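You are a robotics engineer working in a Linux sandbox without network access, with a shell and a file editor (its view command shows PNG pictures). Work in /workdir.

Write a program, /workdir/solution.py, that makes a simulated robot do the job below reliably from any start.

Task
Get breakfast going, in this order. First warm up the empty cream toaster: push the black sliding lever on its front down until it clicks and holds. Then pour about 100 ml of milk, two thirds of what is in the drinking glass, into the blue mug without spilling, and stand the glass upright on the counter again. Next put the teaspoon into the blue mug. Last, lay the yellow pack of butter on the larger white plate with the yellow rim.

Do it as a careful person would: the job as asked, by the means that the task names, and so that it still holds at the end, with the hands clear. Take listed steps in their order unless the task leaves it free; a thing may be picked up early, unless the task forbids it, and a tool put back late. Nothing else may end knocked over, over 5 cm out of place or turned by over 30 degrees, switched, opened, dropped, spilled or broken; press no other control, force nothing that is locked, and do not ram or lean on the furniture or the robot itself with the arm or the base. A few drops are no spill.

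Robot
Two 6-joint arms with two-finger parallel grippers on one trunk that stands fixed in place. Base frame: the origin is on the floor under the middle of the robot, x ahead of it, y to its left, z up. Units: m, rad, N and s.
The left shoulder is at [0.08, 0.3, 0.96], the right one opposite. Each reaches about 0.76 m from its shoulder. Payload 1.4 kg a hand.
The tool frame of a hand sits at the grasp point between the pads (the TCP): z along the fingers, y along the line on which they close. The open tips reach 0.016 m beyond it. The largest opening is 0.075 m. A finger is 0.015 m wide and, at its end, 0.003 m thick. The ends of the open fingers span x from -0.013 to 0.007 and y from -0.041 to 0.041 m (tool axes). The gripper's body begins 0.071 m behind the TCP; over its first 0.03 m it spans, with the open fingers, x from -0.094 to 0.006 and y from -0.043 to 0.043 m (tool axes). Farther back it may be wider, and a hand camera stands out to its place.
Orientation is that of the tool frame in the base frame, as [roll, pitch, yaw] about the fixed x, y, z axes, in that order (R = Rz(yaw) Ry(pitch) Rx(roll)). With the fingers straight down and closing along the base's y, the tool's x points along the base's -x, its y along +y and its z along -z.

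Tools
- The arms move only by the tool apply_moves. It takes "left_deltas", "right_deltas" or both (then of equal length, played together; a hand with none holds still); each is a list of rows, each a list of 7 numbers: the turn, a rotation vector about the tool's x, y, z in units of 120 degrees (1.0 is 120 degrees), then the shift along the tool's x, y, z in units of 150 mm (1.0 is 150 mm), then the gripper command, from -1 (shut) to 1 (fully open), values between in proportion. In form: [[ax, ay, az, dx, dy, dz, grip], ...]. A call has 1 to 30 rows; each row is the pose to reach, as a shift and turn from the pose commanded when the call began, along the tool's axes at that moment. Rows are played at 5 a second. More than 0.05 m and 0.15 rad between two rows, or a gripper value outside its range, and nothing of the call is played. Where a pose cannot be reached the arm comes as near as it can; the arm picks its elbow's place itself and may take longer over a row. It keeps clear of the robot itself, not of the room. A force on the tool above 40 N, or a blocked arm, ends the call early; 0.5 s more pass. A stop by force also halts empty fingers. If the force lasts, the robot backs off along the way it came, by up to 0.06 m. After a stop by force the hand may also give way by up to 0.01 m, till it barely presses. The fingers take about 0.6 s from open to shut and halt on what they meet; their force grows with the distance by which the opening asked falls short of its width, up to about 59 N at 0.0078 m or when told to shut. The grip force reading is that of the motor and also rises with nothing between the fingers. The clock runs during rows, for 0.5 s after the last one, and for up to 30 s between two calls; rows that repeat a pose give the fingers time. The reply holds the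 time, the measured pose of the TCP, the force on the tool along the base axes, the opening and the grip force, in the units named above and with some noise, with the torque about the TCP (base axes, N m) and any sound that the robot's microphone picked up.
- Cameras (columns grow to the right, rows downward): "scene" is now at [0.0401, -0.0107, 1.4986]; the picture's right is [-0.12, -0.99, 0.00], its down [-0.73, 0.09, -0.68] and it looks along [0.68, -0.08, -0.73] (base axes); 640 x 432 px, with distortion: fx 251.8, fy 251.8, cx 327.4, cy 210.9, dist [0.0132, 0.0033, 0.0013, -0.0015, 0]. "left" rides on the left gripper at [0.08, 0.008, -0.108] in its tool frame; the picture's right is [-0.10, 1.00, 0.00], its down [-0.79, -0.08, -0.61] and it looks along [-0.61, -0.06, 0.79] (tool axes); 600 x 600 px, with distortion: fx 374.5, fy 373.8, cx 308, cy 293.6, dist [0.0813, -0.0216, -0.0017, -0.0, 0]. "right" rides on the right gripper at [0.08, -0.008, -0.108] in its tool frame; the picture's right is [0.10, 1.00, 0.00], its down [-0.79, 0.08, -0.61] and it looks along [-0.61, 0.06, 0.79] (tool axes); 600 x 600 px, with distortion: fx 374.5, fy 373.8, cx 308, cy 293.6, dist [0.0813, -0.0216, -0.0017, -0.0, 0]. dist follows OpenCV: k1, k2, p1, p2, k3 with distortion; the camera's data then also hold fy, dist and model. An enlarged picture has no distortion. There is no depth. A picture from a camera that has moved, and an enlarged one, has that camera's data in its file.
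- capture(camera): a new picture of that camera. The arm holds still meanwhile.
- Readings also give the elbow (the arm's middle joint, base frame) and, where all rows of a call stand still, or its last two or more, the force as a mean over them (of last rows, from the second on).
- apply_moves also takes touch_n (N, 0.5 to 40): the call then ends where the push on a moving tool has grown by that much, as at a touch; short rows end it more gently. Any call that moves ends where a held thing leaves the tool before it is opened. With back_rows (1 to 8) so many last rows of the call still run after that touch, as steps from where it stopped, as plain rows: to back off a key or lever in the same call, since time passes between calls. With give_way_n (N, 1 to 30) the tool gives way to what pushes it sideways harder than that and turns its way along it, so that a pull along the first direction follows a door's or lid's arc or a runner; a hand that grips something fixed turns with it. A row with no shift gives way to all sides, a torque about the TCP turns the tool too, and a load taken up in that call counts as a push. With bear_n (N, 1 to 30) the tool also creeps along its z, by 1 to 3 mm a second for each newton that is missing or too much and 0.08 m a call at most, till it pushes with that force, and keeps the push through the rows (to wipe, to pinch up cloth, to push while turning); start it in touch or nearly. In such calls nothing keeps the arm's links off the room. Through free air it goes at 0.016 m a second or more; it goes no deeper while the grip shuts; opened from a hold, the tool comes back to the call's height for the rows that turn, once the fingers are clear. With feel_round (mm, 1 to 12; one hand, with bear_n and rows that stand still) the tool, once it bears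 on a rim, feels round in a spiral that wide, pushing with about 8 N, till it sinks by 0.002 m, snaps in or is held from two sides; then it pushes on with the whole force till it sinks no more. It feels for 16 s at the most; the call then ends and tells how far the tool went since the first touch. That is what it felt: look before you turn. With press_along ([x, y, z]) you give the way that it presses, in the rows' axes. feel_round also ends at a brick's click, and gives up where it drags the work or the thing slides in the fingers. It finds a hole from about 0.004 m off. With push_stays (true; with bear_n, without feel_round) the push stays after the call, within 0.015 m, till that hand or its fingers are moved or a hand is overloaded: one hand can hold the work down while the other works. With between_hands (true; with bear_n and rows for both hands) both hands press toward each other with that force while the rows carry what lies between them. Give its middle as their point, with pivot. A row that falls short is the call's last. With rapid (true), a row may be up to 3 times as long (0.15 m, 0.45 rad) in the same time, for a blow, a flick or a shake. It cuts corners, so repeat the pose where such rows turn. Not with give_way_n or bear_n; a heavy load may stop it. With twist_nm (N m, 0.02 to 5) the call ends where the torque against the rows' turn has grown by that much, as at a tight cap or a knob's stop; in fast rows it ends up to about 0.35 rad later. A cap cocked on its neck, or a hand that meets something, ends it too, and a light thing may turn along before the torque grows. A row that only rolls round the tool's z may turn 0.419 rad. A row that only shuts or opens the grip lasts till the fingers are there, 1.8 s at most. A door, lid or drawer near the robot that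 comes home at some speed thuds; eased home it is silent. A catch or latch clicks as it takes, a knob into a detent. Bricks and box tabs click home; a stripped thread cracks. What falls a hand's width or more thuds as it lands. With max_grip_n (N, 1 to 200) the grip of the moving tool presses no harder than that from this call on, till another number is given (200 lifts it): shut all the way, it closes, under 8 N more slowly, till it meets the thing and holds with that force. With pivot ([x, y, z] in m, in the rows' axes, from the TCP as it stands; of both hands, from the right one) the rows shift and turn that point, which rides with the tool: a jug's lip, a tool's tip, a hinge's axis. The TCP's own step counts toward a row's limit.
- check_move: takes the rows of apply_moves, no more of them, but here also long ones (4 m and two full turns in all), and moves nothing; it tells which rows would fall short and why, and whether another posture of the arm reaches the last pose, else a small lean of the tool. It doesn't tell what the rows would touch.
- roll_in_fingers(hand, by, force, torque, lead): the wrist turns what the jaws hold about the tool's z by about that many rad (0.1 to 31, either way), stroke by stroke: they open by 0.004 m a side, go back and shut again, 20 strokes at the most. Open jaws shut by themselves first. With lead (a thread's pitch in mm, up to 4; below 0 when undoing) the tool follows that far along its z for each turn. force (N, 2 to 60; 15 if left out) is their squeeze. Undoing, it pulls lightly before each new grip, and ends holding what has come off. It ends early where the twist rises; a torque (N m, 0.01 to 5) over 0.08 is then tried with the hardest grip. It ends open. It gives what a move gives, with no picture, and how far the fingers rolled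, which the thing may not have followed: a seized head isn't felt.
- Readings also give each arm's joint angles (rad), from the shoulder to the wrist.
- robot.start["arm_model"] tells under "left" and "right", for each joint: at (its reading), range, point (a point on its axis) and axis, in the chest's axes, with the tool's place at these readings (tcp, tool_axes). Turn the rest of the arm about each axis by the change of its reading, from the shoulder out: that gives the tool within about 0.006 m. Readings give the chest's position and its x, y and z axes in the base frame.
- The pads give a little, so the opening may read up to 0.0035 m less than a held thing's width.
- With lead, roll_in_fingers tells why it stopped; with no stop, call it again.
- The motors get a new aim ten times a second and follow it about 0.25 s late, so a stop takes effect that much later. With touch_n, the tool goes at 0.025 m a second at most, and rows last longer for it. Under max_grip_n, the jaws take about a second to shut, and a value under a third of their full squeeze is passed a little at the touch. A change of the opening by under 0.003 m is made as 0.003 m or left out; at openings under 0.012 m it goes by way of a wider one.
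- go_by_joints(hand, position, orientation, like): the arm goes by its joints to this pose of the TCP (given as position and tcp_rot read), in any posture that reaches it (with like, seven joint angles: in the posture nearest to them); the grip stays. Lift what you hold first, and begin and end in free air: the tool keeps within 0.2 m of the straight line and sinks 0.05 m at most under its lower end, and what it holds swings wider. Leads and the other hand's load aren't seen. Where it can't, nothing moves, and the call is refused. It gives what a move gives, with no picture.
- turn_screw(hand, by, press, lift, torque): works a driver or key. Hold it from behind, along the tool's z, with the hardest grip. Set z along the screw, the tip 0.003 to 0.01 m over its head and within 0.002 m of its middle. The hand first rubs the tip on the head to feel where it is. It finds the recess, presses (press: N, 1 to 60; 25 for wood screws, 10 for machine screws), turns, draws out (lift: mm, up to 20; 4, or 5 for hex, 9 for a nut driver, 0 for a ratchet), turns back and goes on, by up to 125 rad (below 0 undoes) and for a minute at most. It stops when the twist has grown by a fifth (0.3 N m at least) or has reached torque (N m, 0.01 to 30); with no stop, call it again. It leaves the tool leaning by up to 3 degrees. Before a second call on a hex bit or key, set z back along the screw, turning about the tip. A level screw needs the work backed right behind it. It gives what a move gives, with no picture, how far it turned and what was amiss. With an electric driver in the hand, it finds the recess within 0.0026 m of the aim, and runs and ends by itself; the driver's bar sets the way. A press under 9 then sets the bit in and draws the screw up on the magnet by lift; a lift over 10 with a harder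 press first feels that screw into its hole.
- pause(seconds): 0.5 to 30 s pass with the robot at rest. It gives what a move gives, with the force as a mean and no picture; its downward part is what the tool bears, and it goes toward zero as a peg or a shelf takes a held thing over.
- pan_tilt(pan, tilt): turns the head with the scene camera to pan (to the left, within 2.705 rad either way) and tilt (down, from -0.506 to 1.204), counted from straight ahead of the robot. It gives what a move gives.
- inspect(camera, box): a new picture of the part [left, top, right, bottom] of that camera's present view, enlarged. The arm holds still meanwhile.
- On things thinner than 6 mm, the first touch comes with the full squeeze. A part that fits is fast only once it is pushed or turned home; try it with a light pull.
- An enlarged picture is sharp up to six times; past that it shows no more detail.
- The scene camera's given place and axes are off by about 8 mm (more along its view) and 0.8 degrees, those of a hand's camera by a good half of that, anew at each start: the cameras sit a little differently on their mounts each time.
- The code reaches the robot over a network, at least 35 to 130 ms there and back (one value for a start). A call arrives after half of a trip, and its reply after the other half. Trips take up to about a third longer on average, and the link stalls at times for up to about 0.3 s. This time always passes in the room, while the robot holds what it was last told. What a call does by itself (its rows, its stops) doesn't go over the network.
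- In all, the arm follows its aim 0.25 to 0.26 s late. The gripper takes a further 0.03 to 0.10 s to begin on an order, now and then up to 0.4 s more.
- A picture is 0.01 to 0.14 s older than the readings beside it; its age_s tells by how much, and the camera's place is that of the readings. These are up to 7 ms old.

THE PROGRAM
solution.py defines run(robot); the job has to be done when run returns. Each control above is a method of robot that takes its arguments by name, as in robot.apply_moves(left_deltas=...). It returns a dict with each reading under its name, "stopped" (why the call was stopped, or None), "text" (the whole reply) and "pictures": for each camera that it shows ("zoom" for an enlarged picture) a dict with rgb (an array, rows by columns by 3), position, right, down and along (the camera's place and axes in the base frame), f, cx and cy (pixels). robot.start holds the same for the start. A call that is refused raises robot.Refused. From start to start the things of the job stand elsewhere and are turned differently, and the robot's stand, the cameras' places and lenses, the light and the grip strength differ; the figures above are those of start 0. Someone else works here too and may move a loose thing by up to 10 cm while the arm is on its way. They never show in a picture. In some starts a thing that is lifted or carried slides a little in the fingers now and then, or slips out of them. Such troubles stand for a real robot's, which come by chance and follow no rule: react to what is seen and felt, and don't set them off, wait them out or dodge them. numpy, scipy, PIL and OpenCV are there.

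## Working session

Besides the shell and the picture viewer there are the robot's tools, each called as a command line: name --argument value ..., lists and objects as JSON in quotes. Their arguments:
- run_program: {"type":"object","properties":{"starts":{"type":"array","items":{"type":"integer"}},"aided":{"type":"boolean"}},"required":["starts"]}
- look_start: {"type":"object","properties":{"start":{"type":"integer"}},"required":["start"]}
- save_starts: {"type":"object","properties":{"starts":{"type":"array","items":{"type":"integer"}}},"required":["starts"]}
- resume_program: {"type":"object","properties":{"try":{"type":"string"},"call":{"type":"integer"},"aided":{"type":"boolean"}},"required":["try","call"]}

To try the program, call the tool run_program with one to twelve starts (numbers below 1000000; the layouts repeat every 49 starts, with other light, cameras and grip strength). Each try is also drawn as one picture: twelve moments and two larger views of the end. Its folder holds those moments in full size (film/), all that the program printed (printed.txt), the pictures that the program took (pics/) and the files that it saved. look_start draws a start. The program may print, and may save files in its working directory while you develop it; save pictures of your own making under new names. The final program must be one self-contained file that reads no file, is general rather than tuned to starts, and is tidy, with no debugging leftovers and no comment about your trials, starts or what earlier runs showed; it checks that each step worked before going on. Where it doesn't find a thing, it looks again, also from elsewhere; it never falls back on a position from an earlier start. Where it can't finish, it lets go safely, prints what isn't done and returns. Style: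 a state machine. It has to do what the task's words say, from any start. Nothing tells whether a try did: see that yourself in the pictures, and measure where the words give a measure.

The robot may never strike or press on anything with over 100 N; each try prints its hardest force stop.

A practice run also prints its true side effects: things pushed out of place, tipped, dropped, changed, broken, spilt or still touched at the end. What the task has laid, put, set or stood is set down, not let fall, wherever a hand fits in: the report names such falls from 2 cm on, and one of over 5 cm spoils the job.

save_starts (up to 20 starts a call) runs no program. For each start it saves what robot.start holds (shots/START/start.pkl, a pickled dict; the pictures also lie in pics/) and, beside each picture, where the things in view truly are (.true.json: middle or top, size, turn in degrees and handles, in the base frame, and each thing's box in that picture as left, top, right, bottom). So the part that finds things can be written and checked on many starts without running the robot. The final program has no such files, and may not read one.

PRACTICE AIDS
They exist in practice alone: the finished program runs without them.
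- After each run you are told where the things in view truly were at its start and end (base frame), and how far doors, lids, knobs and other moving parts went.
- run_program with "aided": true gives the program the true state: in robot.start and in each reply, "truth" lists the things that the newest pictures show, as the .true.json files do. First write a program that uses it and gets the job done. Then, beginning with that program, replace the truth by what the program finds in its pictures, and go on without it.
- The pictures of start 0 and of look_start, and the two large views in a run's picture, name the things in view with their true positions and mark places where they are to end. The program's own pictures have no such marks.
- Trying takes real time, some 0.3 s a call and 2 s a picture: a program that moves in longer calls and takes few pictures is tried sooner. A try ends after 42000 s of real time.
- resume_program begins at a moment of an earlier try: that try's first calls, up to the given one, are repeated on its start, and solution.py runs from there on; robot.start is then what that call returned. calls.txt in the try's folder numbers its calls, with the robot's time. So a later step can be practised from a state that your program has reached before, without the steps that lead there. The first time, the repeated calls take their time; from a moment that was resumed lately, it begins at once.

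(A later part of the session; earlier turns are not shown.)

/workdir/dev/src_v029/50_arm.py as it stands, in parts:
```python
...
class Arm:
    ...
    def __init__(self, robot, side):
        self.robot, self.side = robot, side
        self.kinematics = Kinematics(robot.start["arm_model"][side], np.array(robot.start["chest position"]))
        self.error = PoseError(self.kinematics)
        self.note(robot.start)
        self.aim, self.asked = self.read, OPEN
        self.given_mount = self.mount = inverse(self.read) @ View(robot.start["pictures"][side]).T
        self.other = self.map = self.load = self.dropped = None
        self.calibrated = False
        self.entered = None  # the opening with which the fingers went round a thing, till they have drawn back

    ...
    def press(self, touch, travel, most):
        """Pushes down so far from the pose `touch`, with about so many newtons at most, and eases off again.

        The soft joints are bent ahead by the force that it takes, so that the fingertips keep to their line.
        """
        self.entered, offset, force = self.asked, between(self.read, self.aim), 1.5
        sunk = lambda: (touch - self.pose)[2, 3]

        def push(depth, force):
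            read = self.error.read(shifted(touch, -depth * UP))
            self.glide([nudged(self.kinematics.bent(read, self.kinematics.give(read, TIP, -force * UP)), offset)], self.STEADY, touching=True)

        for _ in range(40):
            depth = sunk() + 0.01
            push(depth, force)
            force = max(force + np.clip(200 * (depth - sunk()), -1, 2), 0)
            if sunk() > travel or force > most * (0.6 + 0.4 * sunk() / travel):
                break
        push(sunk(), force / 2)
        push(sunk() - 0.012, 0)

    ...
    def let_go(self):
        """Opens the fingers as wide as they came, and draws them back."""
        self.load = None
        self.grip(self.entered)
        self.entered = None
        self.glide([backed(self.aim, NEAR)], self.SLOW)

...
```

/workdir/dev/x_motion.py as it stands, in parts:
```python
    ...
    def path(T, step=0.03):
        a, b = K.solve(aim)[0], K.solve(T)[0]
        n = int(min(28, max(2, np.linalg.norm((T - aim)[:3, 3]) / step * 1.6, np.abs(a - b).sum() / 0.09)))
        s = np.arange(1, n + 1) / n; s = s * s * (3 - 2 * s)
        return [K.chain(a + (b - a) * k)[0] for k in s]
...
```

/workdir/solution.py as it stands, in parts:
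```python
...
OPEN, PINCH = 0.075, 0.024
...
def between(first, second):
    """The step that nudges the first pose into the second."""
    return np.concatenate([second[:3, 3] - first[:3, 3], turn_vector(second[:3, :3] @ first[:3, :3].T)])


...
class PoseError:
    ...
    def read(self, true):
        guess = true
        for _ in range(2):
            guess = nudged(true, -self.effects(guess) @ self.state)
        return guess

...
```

```bash
cd /workdir; python3 - <<'E'
import sys; sys.path.insert(0,'dev')
p='src/50_arm.py'; s=open(p).read()
def sub(a,b):
    global s
    assert s.count(a)==1,(a,s.count(a)); s=s.replace(a,b)
sub("self.entered = None  # the opening with which the fingers went round a thing, till they have drawn back",
    "self.entered = None  # while the fingers are at a thing: the opening with which they are to draw back from it")
sub("self.entered, offset, force = self.asked, between(self.read, self.aim), 1.5","self.entered, offset, force = PINCH, between(self.read, self.aim), 1.5")
sub('"""Opens the fingers as wide as they came, and draws them back."""','"""Opens the fingers and draws them back."""')
open(p,'w').write(s)
E
cat dev/build.py; python3 dev/build.py; python3 dev/undefined.py; grep -n -i -E "truth|pickle|open\(|imwrite|start [0-9]|trial|TODO|debug|print\(" solution.py; cp -r src dev/src_v030; python3 -c "import ast;ast.parse(open('/workdir/solution.py').read())"; cat src/21_spoon.py src/22_solids.py
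```

```text
"""build.py [extra files]: src/*.py (+ extras) -> solution.py"""
import glob,sys
parts=[open(f).read() for f in sorted(glob.glob('/workdir/src/*.py'))+sys.argv[1:]]
text=''.join(parts)
compile(text,'solution.py','exec')
open('/workdir/solution.py','w').write(text)
print(len(text.splitlines()),'lines')
2069 lines
undefined []
unused []
attrs? {'items'}
2069 lines, longest 157
1620:                print(f"{state.__name__}: {trouble}")
1808:            print("Not done:", words)


def spoon_outline(grow=0.0):
    """Short lines round the handle and round the bowl, in the spoon's frame: x toward the bowl, origin on the counter."""
    along = np.linspace(SPOON_HANDLE[0, 0], SPOON_HANDLE[-1, 0] - grow, 31)
    height, half = (np.interp(along, SPOON_HANDLE[:, 0], SPOON_HANDLE[:, k]) for k in (1, 2))
    left, right = (np.column_stack([along, side * (half + grow), height]) for side in (1, -1))
    bowl = circle(1, 0, 44)[np.arange(-20, 21)] * [SPOON_BOWL[3] + grow, SPOON_BOWL[2] + grow, 0] + [SPOON_BOWL[0], 0, SPOON_BOWL[1]]
    handle = np.concatenate([left[::-1], np.linspace(left[0], right[0], 5)[1:-1] - (grow, 0, 0), right])
    return [np.stack([line[:-1], line[1:]], 1) for line in (handle, bowl)]


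def sharpness(view):
    """Polished steel shows much finer detail than the stone does."""
    grey = blur(view.grey, 0.6)
    detail = np.abs(grey - blur(grey, 1.3)) / (blur(grey, 12) + 10)
    printed = np.zeros(grey.shape, np.uint8)
    for part in blobs(blur(np.float32(view.tint("yellow") > 0.4), 4) > 0.45, 100):
        printed |= part & (part.sum() * view.pixel_size(view.drop(pixels_of(part).mean(0))) ** 2 > 0.0008)
    return np.tanh(blur(detail, 0.8) / 0.05) * (cv2.dilate(printed, np.ones((9, 9))) == 0)


def steel(view):
    """For each pixel: its sharpness, the cosine and sine of twice the angle at which its edge runs, and whether it is free."""
    x, y = (ndimage.gaussian_filter(np.log(view.grey + 20), 0.7, order=order) for order in ((0, 1), (1, 0)))
    power = x * x + y * y + 0.012 ** 2
    return np.float32(np.dstack([sharpness(view), (y * y - x * x) / power, -2 * x * y / power, np.ones_like(x)]) * view.free[..., None])


def spoon_match(view, cues, frame, outlines=(spoon_outline(), spoon_outline(0.007))):
    """How much the handle and the bowl stand out from what is round them."""
    def level(lines, share):
        ends = view.project(carry(frame, lines))
        sharp, cosine, sine, free = sample(cues, ends.mean(1)).T
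        twice = 2 * bearing(ends[:, 1] - ends[:, 0])
        return (sharp + share * (cosine * np.cos(twice) + sine * np.sin(twice))).sum() / max(free.sum(), 0.6 * len(lines)) / 2

    return np.array([level(on, 1.0) - level(off, 0.5) for on, off in zip(*outlines)])


def fit_spoon(view, seeds, lift):
    """The frame that shows a lying spoon best, of those near the seeds, and how clearly it shows its handle and its bowl."""
    sizes = (max(0.0015 / view.pixel_size(on_counter(seeds[0])), 1.5), 0.8)
    cues, found = [blur(steel(view), size) for size in sizes], []
    for x in seeds:
        for image, step in zip(cues, (0.003, 0.001)):
            x = simplex(lambda x: -np.sort(spoon_match(view, image, lying(x, lift))) @ (0.7, 0.3), x, (step, step, 15 * step)).x
        found.append((lying(x, lift), spoon_match(view, cues[-1], lying(x, lift))))
    return max(found, key=lambda fit: np.sort(fit[1]) @ (0.8, 0.2))


def search_spoon(view, near, reach, lift):
    """The frame within reach of a point that is most like a lying spoon, and its likeness."""
    grid, rim = Grid(np.array(near[:2]) - reach - 0.1, np.array(near[:2]) + reach + 0.1, 0.002), 50
    layer = grid.draw(view, blur(sharpness(view) * np.float32(view.free), 0.002 / view.pixel_size(near)), lift + 0.008)[0]
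    size, (handle, bowl) = np.array(grid.shape) - 2 * rim, spoon_outline(-0.003)
    parts = np.array_split(handle[1:30:2, 0] * (1, 0, 1), 3) + np.array_split(bowl[::2, 0], 4)
    around, seeds = np.concatenate(spoon_outline(0.011))[::3, 0], []
    for yaw in degrees(0, 355, 5):
        def mean_at(points):
            seen = view.drop(view.project(carry(lying([*near[:2], yaw], lift), points)), lift + 0.008) - near
            return np.mean([layer[i:i + size[0], j:j + size[1]] for i, j in np.int32(np.round(seen[:, :2] / grid.cell).clip(-rim, rim)) + rim], 0)

        values = np.array([mean_at(part) for part in parts])
        score = values.mean(0) + values.min(0) - 2 * mean_at(around)
        seeds.append((score.max(), *grid.place(np.array(np.unravel_index(score.argmax(), score.shape)) + rim)[:2], yaw))
    return fit_spoon(view, [seed[1:] for seed in sorted(seeds, reverse=True)[:8]], lift)


def find_spoon(view, near, reach, plate, counter_map, last):
    """The spoon's frame, or None. On plain stone or on the plate less likeness will do, and at its last frame a faint one."""
    frame, likeness = search_spoon(view, near, reach, ground(near, plate))
    if abs(ground(frame[:3, 3], plate) - ground(near, plate)) > 0.003:
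        frame, likeness = fit_spoon(view, [[*frame[:2, 3], bearing(frame[:3, 0])]], ground(frame[:3, 3], plate))
    points = carry(frame, spoon_balls()[:, :3])
    on_stone = counter_map.under(counter_map.inland, points).min() > 0.004 and counter_map.bare(points).mean() > 0.75
    plain = (on_stone or ground(points, plate).min() > 0) and likeness.min() > 0.3 and likeness.mean() > 0.4
    known = last is not None and moved(last, frame) < 0.012 and likeness.mean() > 0.25
    return frame if plain or known or likeness.min() > 0.45 else None


def hull_of(pixels):
    """The convex hull's corners, and the outward normals of the sides that begin at them."""
    corners = pixels[cv2.convexHull(pixels.astype(np.float32), returnPoints=False).ravel()]
    sides = np.roll(corners, -1, 0) - corners
    return corners, unit(np.column_stack([sides[:, 1], -sides[:, 0]]) + 1e-9)


def fit_solid(view, shape, x, scale, strength, reaches=(0.016, 0.008, 0.004, 0.002)):
    """Moves a convex solid, given by its points shape(x), till its outline lies on the picture's edges.

    Returns x and the share of the outline that is borne out."""
    x, share = np.array(x, float), 0.0
    for reach in reaches:
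        points = shape(x)
        if ((points - view.eye) @ view.T[:3, 2]).min() < 0.02:
            return x, 0.0
        corners, normals = hull_of(view.project(points))
        ends = np.vstack([corners, corners[:1]])
        run = np.concatenate([[0], np.cumsum(np.linalg.norm(np.diff(ends, axis=0), axis=1))])
        at = (np.arange(120) + 0.5) / 120 * run[-1]
        spots = np.column_stack([np.interp(at, run, ends[:, k]) for k in (0, 1)])
        normals = normals[np.searchsorted(run, at) - 1]
        metre = 1 / view.pixel_size(points.mean(0))
        offsets = np.arange(-reach * metre - 8, reach * metre + 2.1, 0.5)
        lines = spots[:, None] + offsets[:, None] * normals[:, None]
        edge = (strength(lines) * view.shows(lines + 2 * normals[:, None]) * view.shows(lines))[:, 16:-4]
        visible = view.shows(spots + 3 * normals)
        found = visible & (edge.max(1) > 1)
        edge = edge * np.exp(-0.5 * (offsets[16:-4] / (reach * metre)) ** 2)
        hits = lines[np.arange(120), 16 + edge.argmax(1)][found]
        if len(hits) < 20:
            return x, 0.0

        def misfit(step):
            corners, normals = hull_of(view.project(shape(x + step * scale)))
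            return np.concatenate([(hits @ normals.T - (corners * normals).sum(1)).max(1) / (reach * metre / 4), 0.3 * step])

        best = optimize.least_squares(misfit, np.zeros(len(x)), loss="cauchy", max_nfev=15, diff_step=1e-3)
        x = x + best.x * scale
        share = (np.abs(best.fun[:len(hits)]) * reach / 4 < 0.0012).sum() / max(visible.sum(), 80)
    return x, share


def falling(image, least):
    """Edge strength for fit_solid: the image's value drops on the way out."""
    return lambda lines: -ndimage.gaussian_filter1d(sample(image, lines), 2, order=1, axis=1) / least


def thick_spots(view, mask, height, least, most):
    """Middles of the parts of a mask whose inscribed circle has a radius within these bounds."""
    depth = cv2.distanceTransform(np.pad(mask.astype(np.uint8), 1), cv2.DIST_L2, 5)[1:-1, 1:-1]
    spots = []
    for _ in range(8):
        _, radius, _, middle = cv2.minMaxLoc(depth)
        place = view.drop(middle, height)
        if radius < 4:
            break
        if least < radius * view.pixel_size(place) < most and 0.3 < place[0] < 0.95 and abs(place[1]) < 0.8:
            spots.append(place[:2])
        cv2.circle(depth, middle, int(1.6 * radius), 0, -1)
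    return spots


def filled(mask):
    """The mask with the holes of its parts closed."""
    return ndimage.binary_fill_holes(cv2.morphologyEx(mask.astype(np.uint8), cv2.MORPH_CLOSE, np.ones((5, 5))))


def mug_shape(x):
    return np.vstack([circle(MUG_RADIUS - 0.002, 0.002, 40), circle(MUG_RADIUS, MUG_HEIGHT - 0.001, 40)]) + on_counter(x)


def find_mug(view, hints=()):
    """The blue mug's foot, and the bearings that its handle may have."""
    tint = view.tint("blue")
    blue = (tint > 0.27) & view.free
    seeds = [foot[:2] for foot in hints]
    for part in blobs(blue, 400)[:2]:
        body = cv2.fillConvexPoly(np.zeros(blue.shape, np.uint8), cv2.convexHull(pixels_of(part).astype(np.int32)), 1)
        seeds += [spot for share in (0.5, 0.25) for spot in thick_spots(view, body, share * MUG_HEIGHT, 0.02, 0.07)[:1]]
    found = [fit_solid(view, mug_shape, seed, 0.02, falling(tint, 0.02)) for seed in seeds]
    found = [(x, share) for x, share in found if share and blue[view.silhouette(mug_shape(x)) & view.free].mean() > 0.3]
    x, share = max(found, key=lambda f: f[1], default=(None, 0))
    if share < 0.45:
        return None
    return on_counter(x), handle_bearings(view, x, blue)


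def handle_bearings(view, foot, blue):
    """The bearings that the mug's handle may have: one where it stands out from the body, else all those that don't."""
    loop = [(0.052, 0.068), (0.06, 0.068), (0.068, 0.065), (0.075, 0.056), (0.075, 0.044), (0.07, 0.033), (0.06, 0.025), (0.052, 0.023)]
    pixels = view.project(np.stack([circle(*spot, 36) for spot in loop], 1) + on_counter(foot))
    telling = sample((view.free & ~view.silhouette(mug_shape(foot), 2)).astype(np.float32), pixels) > 0.99
    hit = sample(cv2.dilate(blue.astype(np.float32), np.ones((5, 5))), pixels) > 0.5
    score = (telling * np.where(hit, 1, -1)).sum(1)
    bearings = np.arange(36) * np.pi / 18
    return bearings[score >= (score.max() if score.max() >= 2 else -1)]


def mug_is_missing(view, foot):
    """Whether the view shows something other than blue where the mug's wall should be."""
    wall = view.silhouette(np.vstack([circle(MUG_RADIUS - 0.007, height) for height in (0.008, 0.07)]) + foot)
    wall &= view.free & ~view.silhouette(circle(MUG_RADIUS + 0.004, MUG_HEIGHT) + foot)
    return wall.sum() * view.pixel_size(foot) ** 2 > 0.0003 and (view.tint("blue")[wall] > 0.2).mean() < 0.85


def dark_in_mug(view, foot):
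    """The area of thin dark things that show against the mug's white inside."""
    size, grey = view.pixel_size(foot + MUG_HEIGHT * UP), blur(view.grey, 0.7)
    inside = view.silhouette(circle(MUG_RADIUS - 0.007, MUG_HEIGHT) + foot) & view.free
    beside = cv2.morphologyEx(grey * inside, cv2.MORPH_CLOSE, np.ones((int(0.014 / size),) * 2))
    return (inside & (grey < 0.85 * beside)).sum() * size ** 2


def butter_points(rounding=0.004):
    """The pack's rounded corners in the frame of its underside."""
    signs, ways = np.column_stack(combinations(*[[-1, 1]] * 3)), unit(np.column_stack(combinations(*[[0, 1]] * 3))[1:-1])
    return (signs[:, None] * (BUTTER / 2 - rounding + (rounding - 0.0003) * ways)).reshape(-1, 3) + BUTTER[2] / 2 * UP


def resting(x, plate):
    """The frame that the butter takes at a place and bearing, on the counter or the plate."""
    along, across = combinations(np.linspace(-0.047, 0.047, 21), np.linspace(-0.028, 0.028, 13))
    heights = ground(carry(lying(x), np.column_stack([along, across, 0 * along])), plate)
    height, rise, lean = optimize.linprog([1, 0, 0], -np.column_stack([1 + 0 * along, along, across]), -heights, bounds=(None, None)).x
    return lying(x, height) @ pose(R=turn([lean, -rise, 0]))


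def find_butter(view, plate, hint=None):
    """The frame of the butter's underside: x along its length. No outline is sought where the plate's ring would blend with it."""
    view, tint = copy.copy(view), view.tint("yellow")
    yellow = cv2.morphologyEx(((tint > 0.4) & view.free).astype(np.uint8), cv2.MORPH_CLOSE, np.ones((5, 5)))
    for hole in blobs(filled(yellow) & (yellow == 0), 1):
        if hole.sum() * view.pixel_size(view.drop(pixels_of(hole).mean(0), 0.04)) ** 2 < 0.0015:
            yellow[hole] = 1
    inner, outer = (view.silhouette(circle(RING_RADIUS + side * 0.01, RING_HEIGHT + side * 0.002) + plate) for side in (-1, 1))
    view.free = view.free & (inner | ~outer)

    def fit(x, scale, coarse):
        for reaches in (coarse, (0.004, 0.002)):
            corners = carry(inverse(lying(x)) @ resting(x, plate), butter_points())
            x, share = fit_solid(view, lambda x: carry(lying(x), corners), x, np.array(scale), falling(tint, 0.025), reaches)
        inside, near, far = (view.silhouette(carry(lying(x), corners), grow) & view.free for grow in (0, 5, 12))
        return x, share * (yellow[inside].sum() > 0.8 * inside.sum() and yellow[far & ~near].sum() < 0.15 * (far & ~near).sum())

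    best, top = None, 0.55
    if hint is not None:
        x, share = fit([*hint[:2, 3], bearing(hint[:3, 0])], (0.005, 0.005, 0.03), (0.008,))
        best, top = (x, share + 0.2) if share > 0.5 else (best, top)
    for spot in thick_spots(view, yellow, 0.025, 0.017, 0.06)[:3] if top < 0.9 else []:
        for yaw in degrees(0, 135, 45):
            x, share = fit([*spot, yaw], (0.02, 0.02, 0.5), (0.02, 0.016, 0.008))
            best, top = (x, share) if share > top else (best, top)
    return None if best is None else resting(best, plate)


def milk_shape(depth):
    """The column of milk in the frame of the glass's foot."""
    return np.vstack([circle(BORE, GLASS_FLOOR, 40), circle(BORE + BORE_TAPER * depth, GLASS_FLOOR + depth, 40)])


def first_edge(view):
    """Edge strength for fit_solid: the first change of colour on the way out of an even patch."""
    image = view.rgb.astype(np.float32)

    def strength(lines):
        values = sample(image, lines)
        change = np.linalg.norm(ndimage.gaussian_filter1d(values, 2, order=1, axis=1), axis=-1)
        behind = np.roll(ndimage.uniform_filter1d(change, 10, axis=1), 10, axis=1)
        return np.sqrt(np.maximum(change / (behind + 1.0) - 1, 0))

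    return strength


def find_glass(view, hints=()):
    """The glass's foot and the depth of the milk in it."""
    grey = blur(view.grey, 1.0)
    rough = np.sqrt(np.maximum(blur(grey ** 2, 3) - blur(grey, 3) ** 2, 0)) / (blur(grey, 3) + 1)
    colour = blur(view.rgb.astype(np.float32), 2)
    pale = (np.ptp(colour, axis=-1) < 0.28 * colour.max(-1)) & (grey > 0.9 * np.median(grey)) & view.free
    even = filled(cv2.morphologyEx((pale & (rough < 0.06)).astype(np.uint8), cv2.MORPH_CLOSE, np.ones((9, 9))) & pale)
    shape, found = lambda x: milk_shape(abs(x[2])) + on_counter(x), []
    seeds = [[*seed, depth] for seed in thick_spots(view, even, 0.035, 0.012, 0.042) for depth in (0.025, 0.055)]
    for seed in [[*foot[:2], depth] for foot, depth in hints] + seeds:
        x, share = fit_solid(view, shape, seed, 0.02, first_edge(view), (0.012, 0.008, 0.004, 0.002))
        if share > 0.4 and 0.004 < x[2] < 0.09:
            inside = view.silhouette(shape(x)) & view.free
            under = view.silhouette(shape(x) - 0.012 * UP) & ~view.silhouette(shape(x) - 0.003 * UP)
            found.append((share * pale[inside].sum() ** 2 / (inside.sum() + 1) ** 2 * (1 - even[under].sum() / (under.sum() + 1)), *x))
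    best = max(found, default=(0,))
    return (on_counter(best[1:]), best[3]) if best[0] > 0.45 else None


def refit_glass(view, frame, axis, depth):
    """The frame of a held glass that may have slid, or turned about the fingers' axis, and the depth of its milk."""
    def moved(x):
        hinge = pose(frame[:3, 3] + 0.06 * frame[:3, 2])
        return shifted(hinge @ pose(R=turn(axis * x[3])) @ inverse(hinge) @ frame, x[:3])

    def shape(x):
        T, points = moved(x), milk_shape(abs(x[4]))
        points[40:, 2] -= points[40:, :2] @ T[2, :2] / T[2, 2]
        return carry(T, points)

    scale, edge = np.array([0.005, 0.005, 0.01, 0.04, 0.02]), first_edge(view)
    seeds = [[0, 0, -slid, 0, guess] for slid in (0, 0.012) for guess in (depth, depth + 0.012, depth / 2)]
    x, share = max((fit_solid(view, shape, seed, scale, edge, (0.012, 0.008, 0.004, 0.002)) for seed in seeds), key=lambda fit: fit[1])
    return (moved(x), abs(x[4])) if share > 0.6 else None
```

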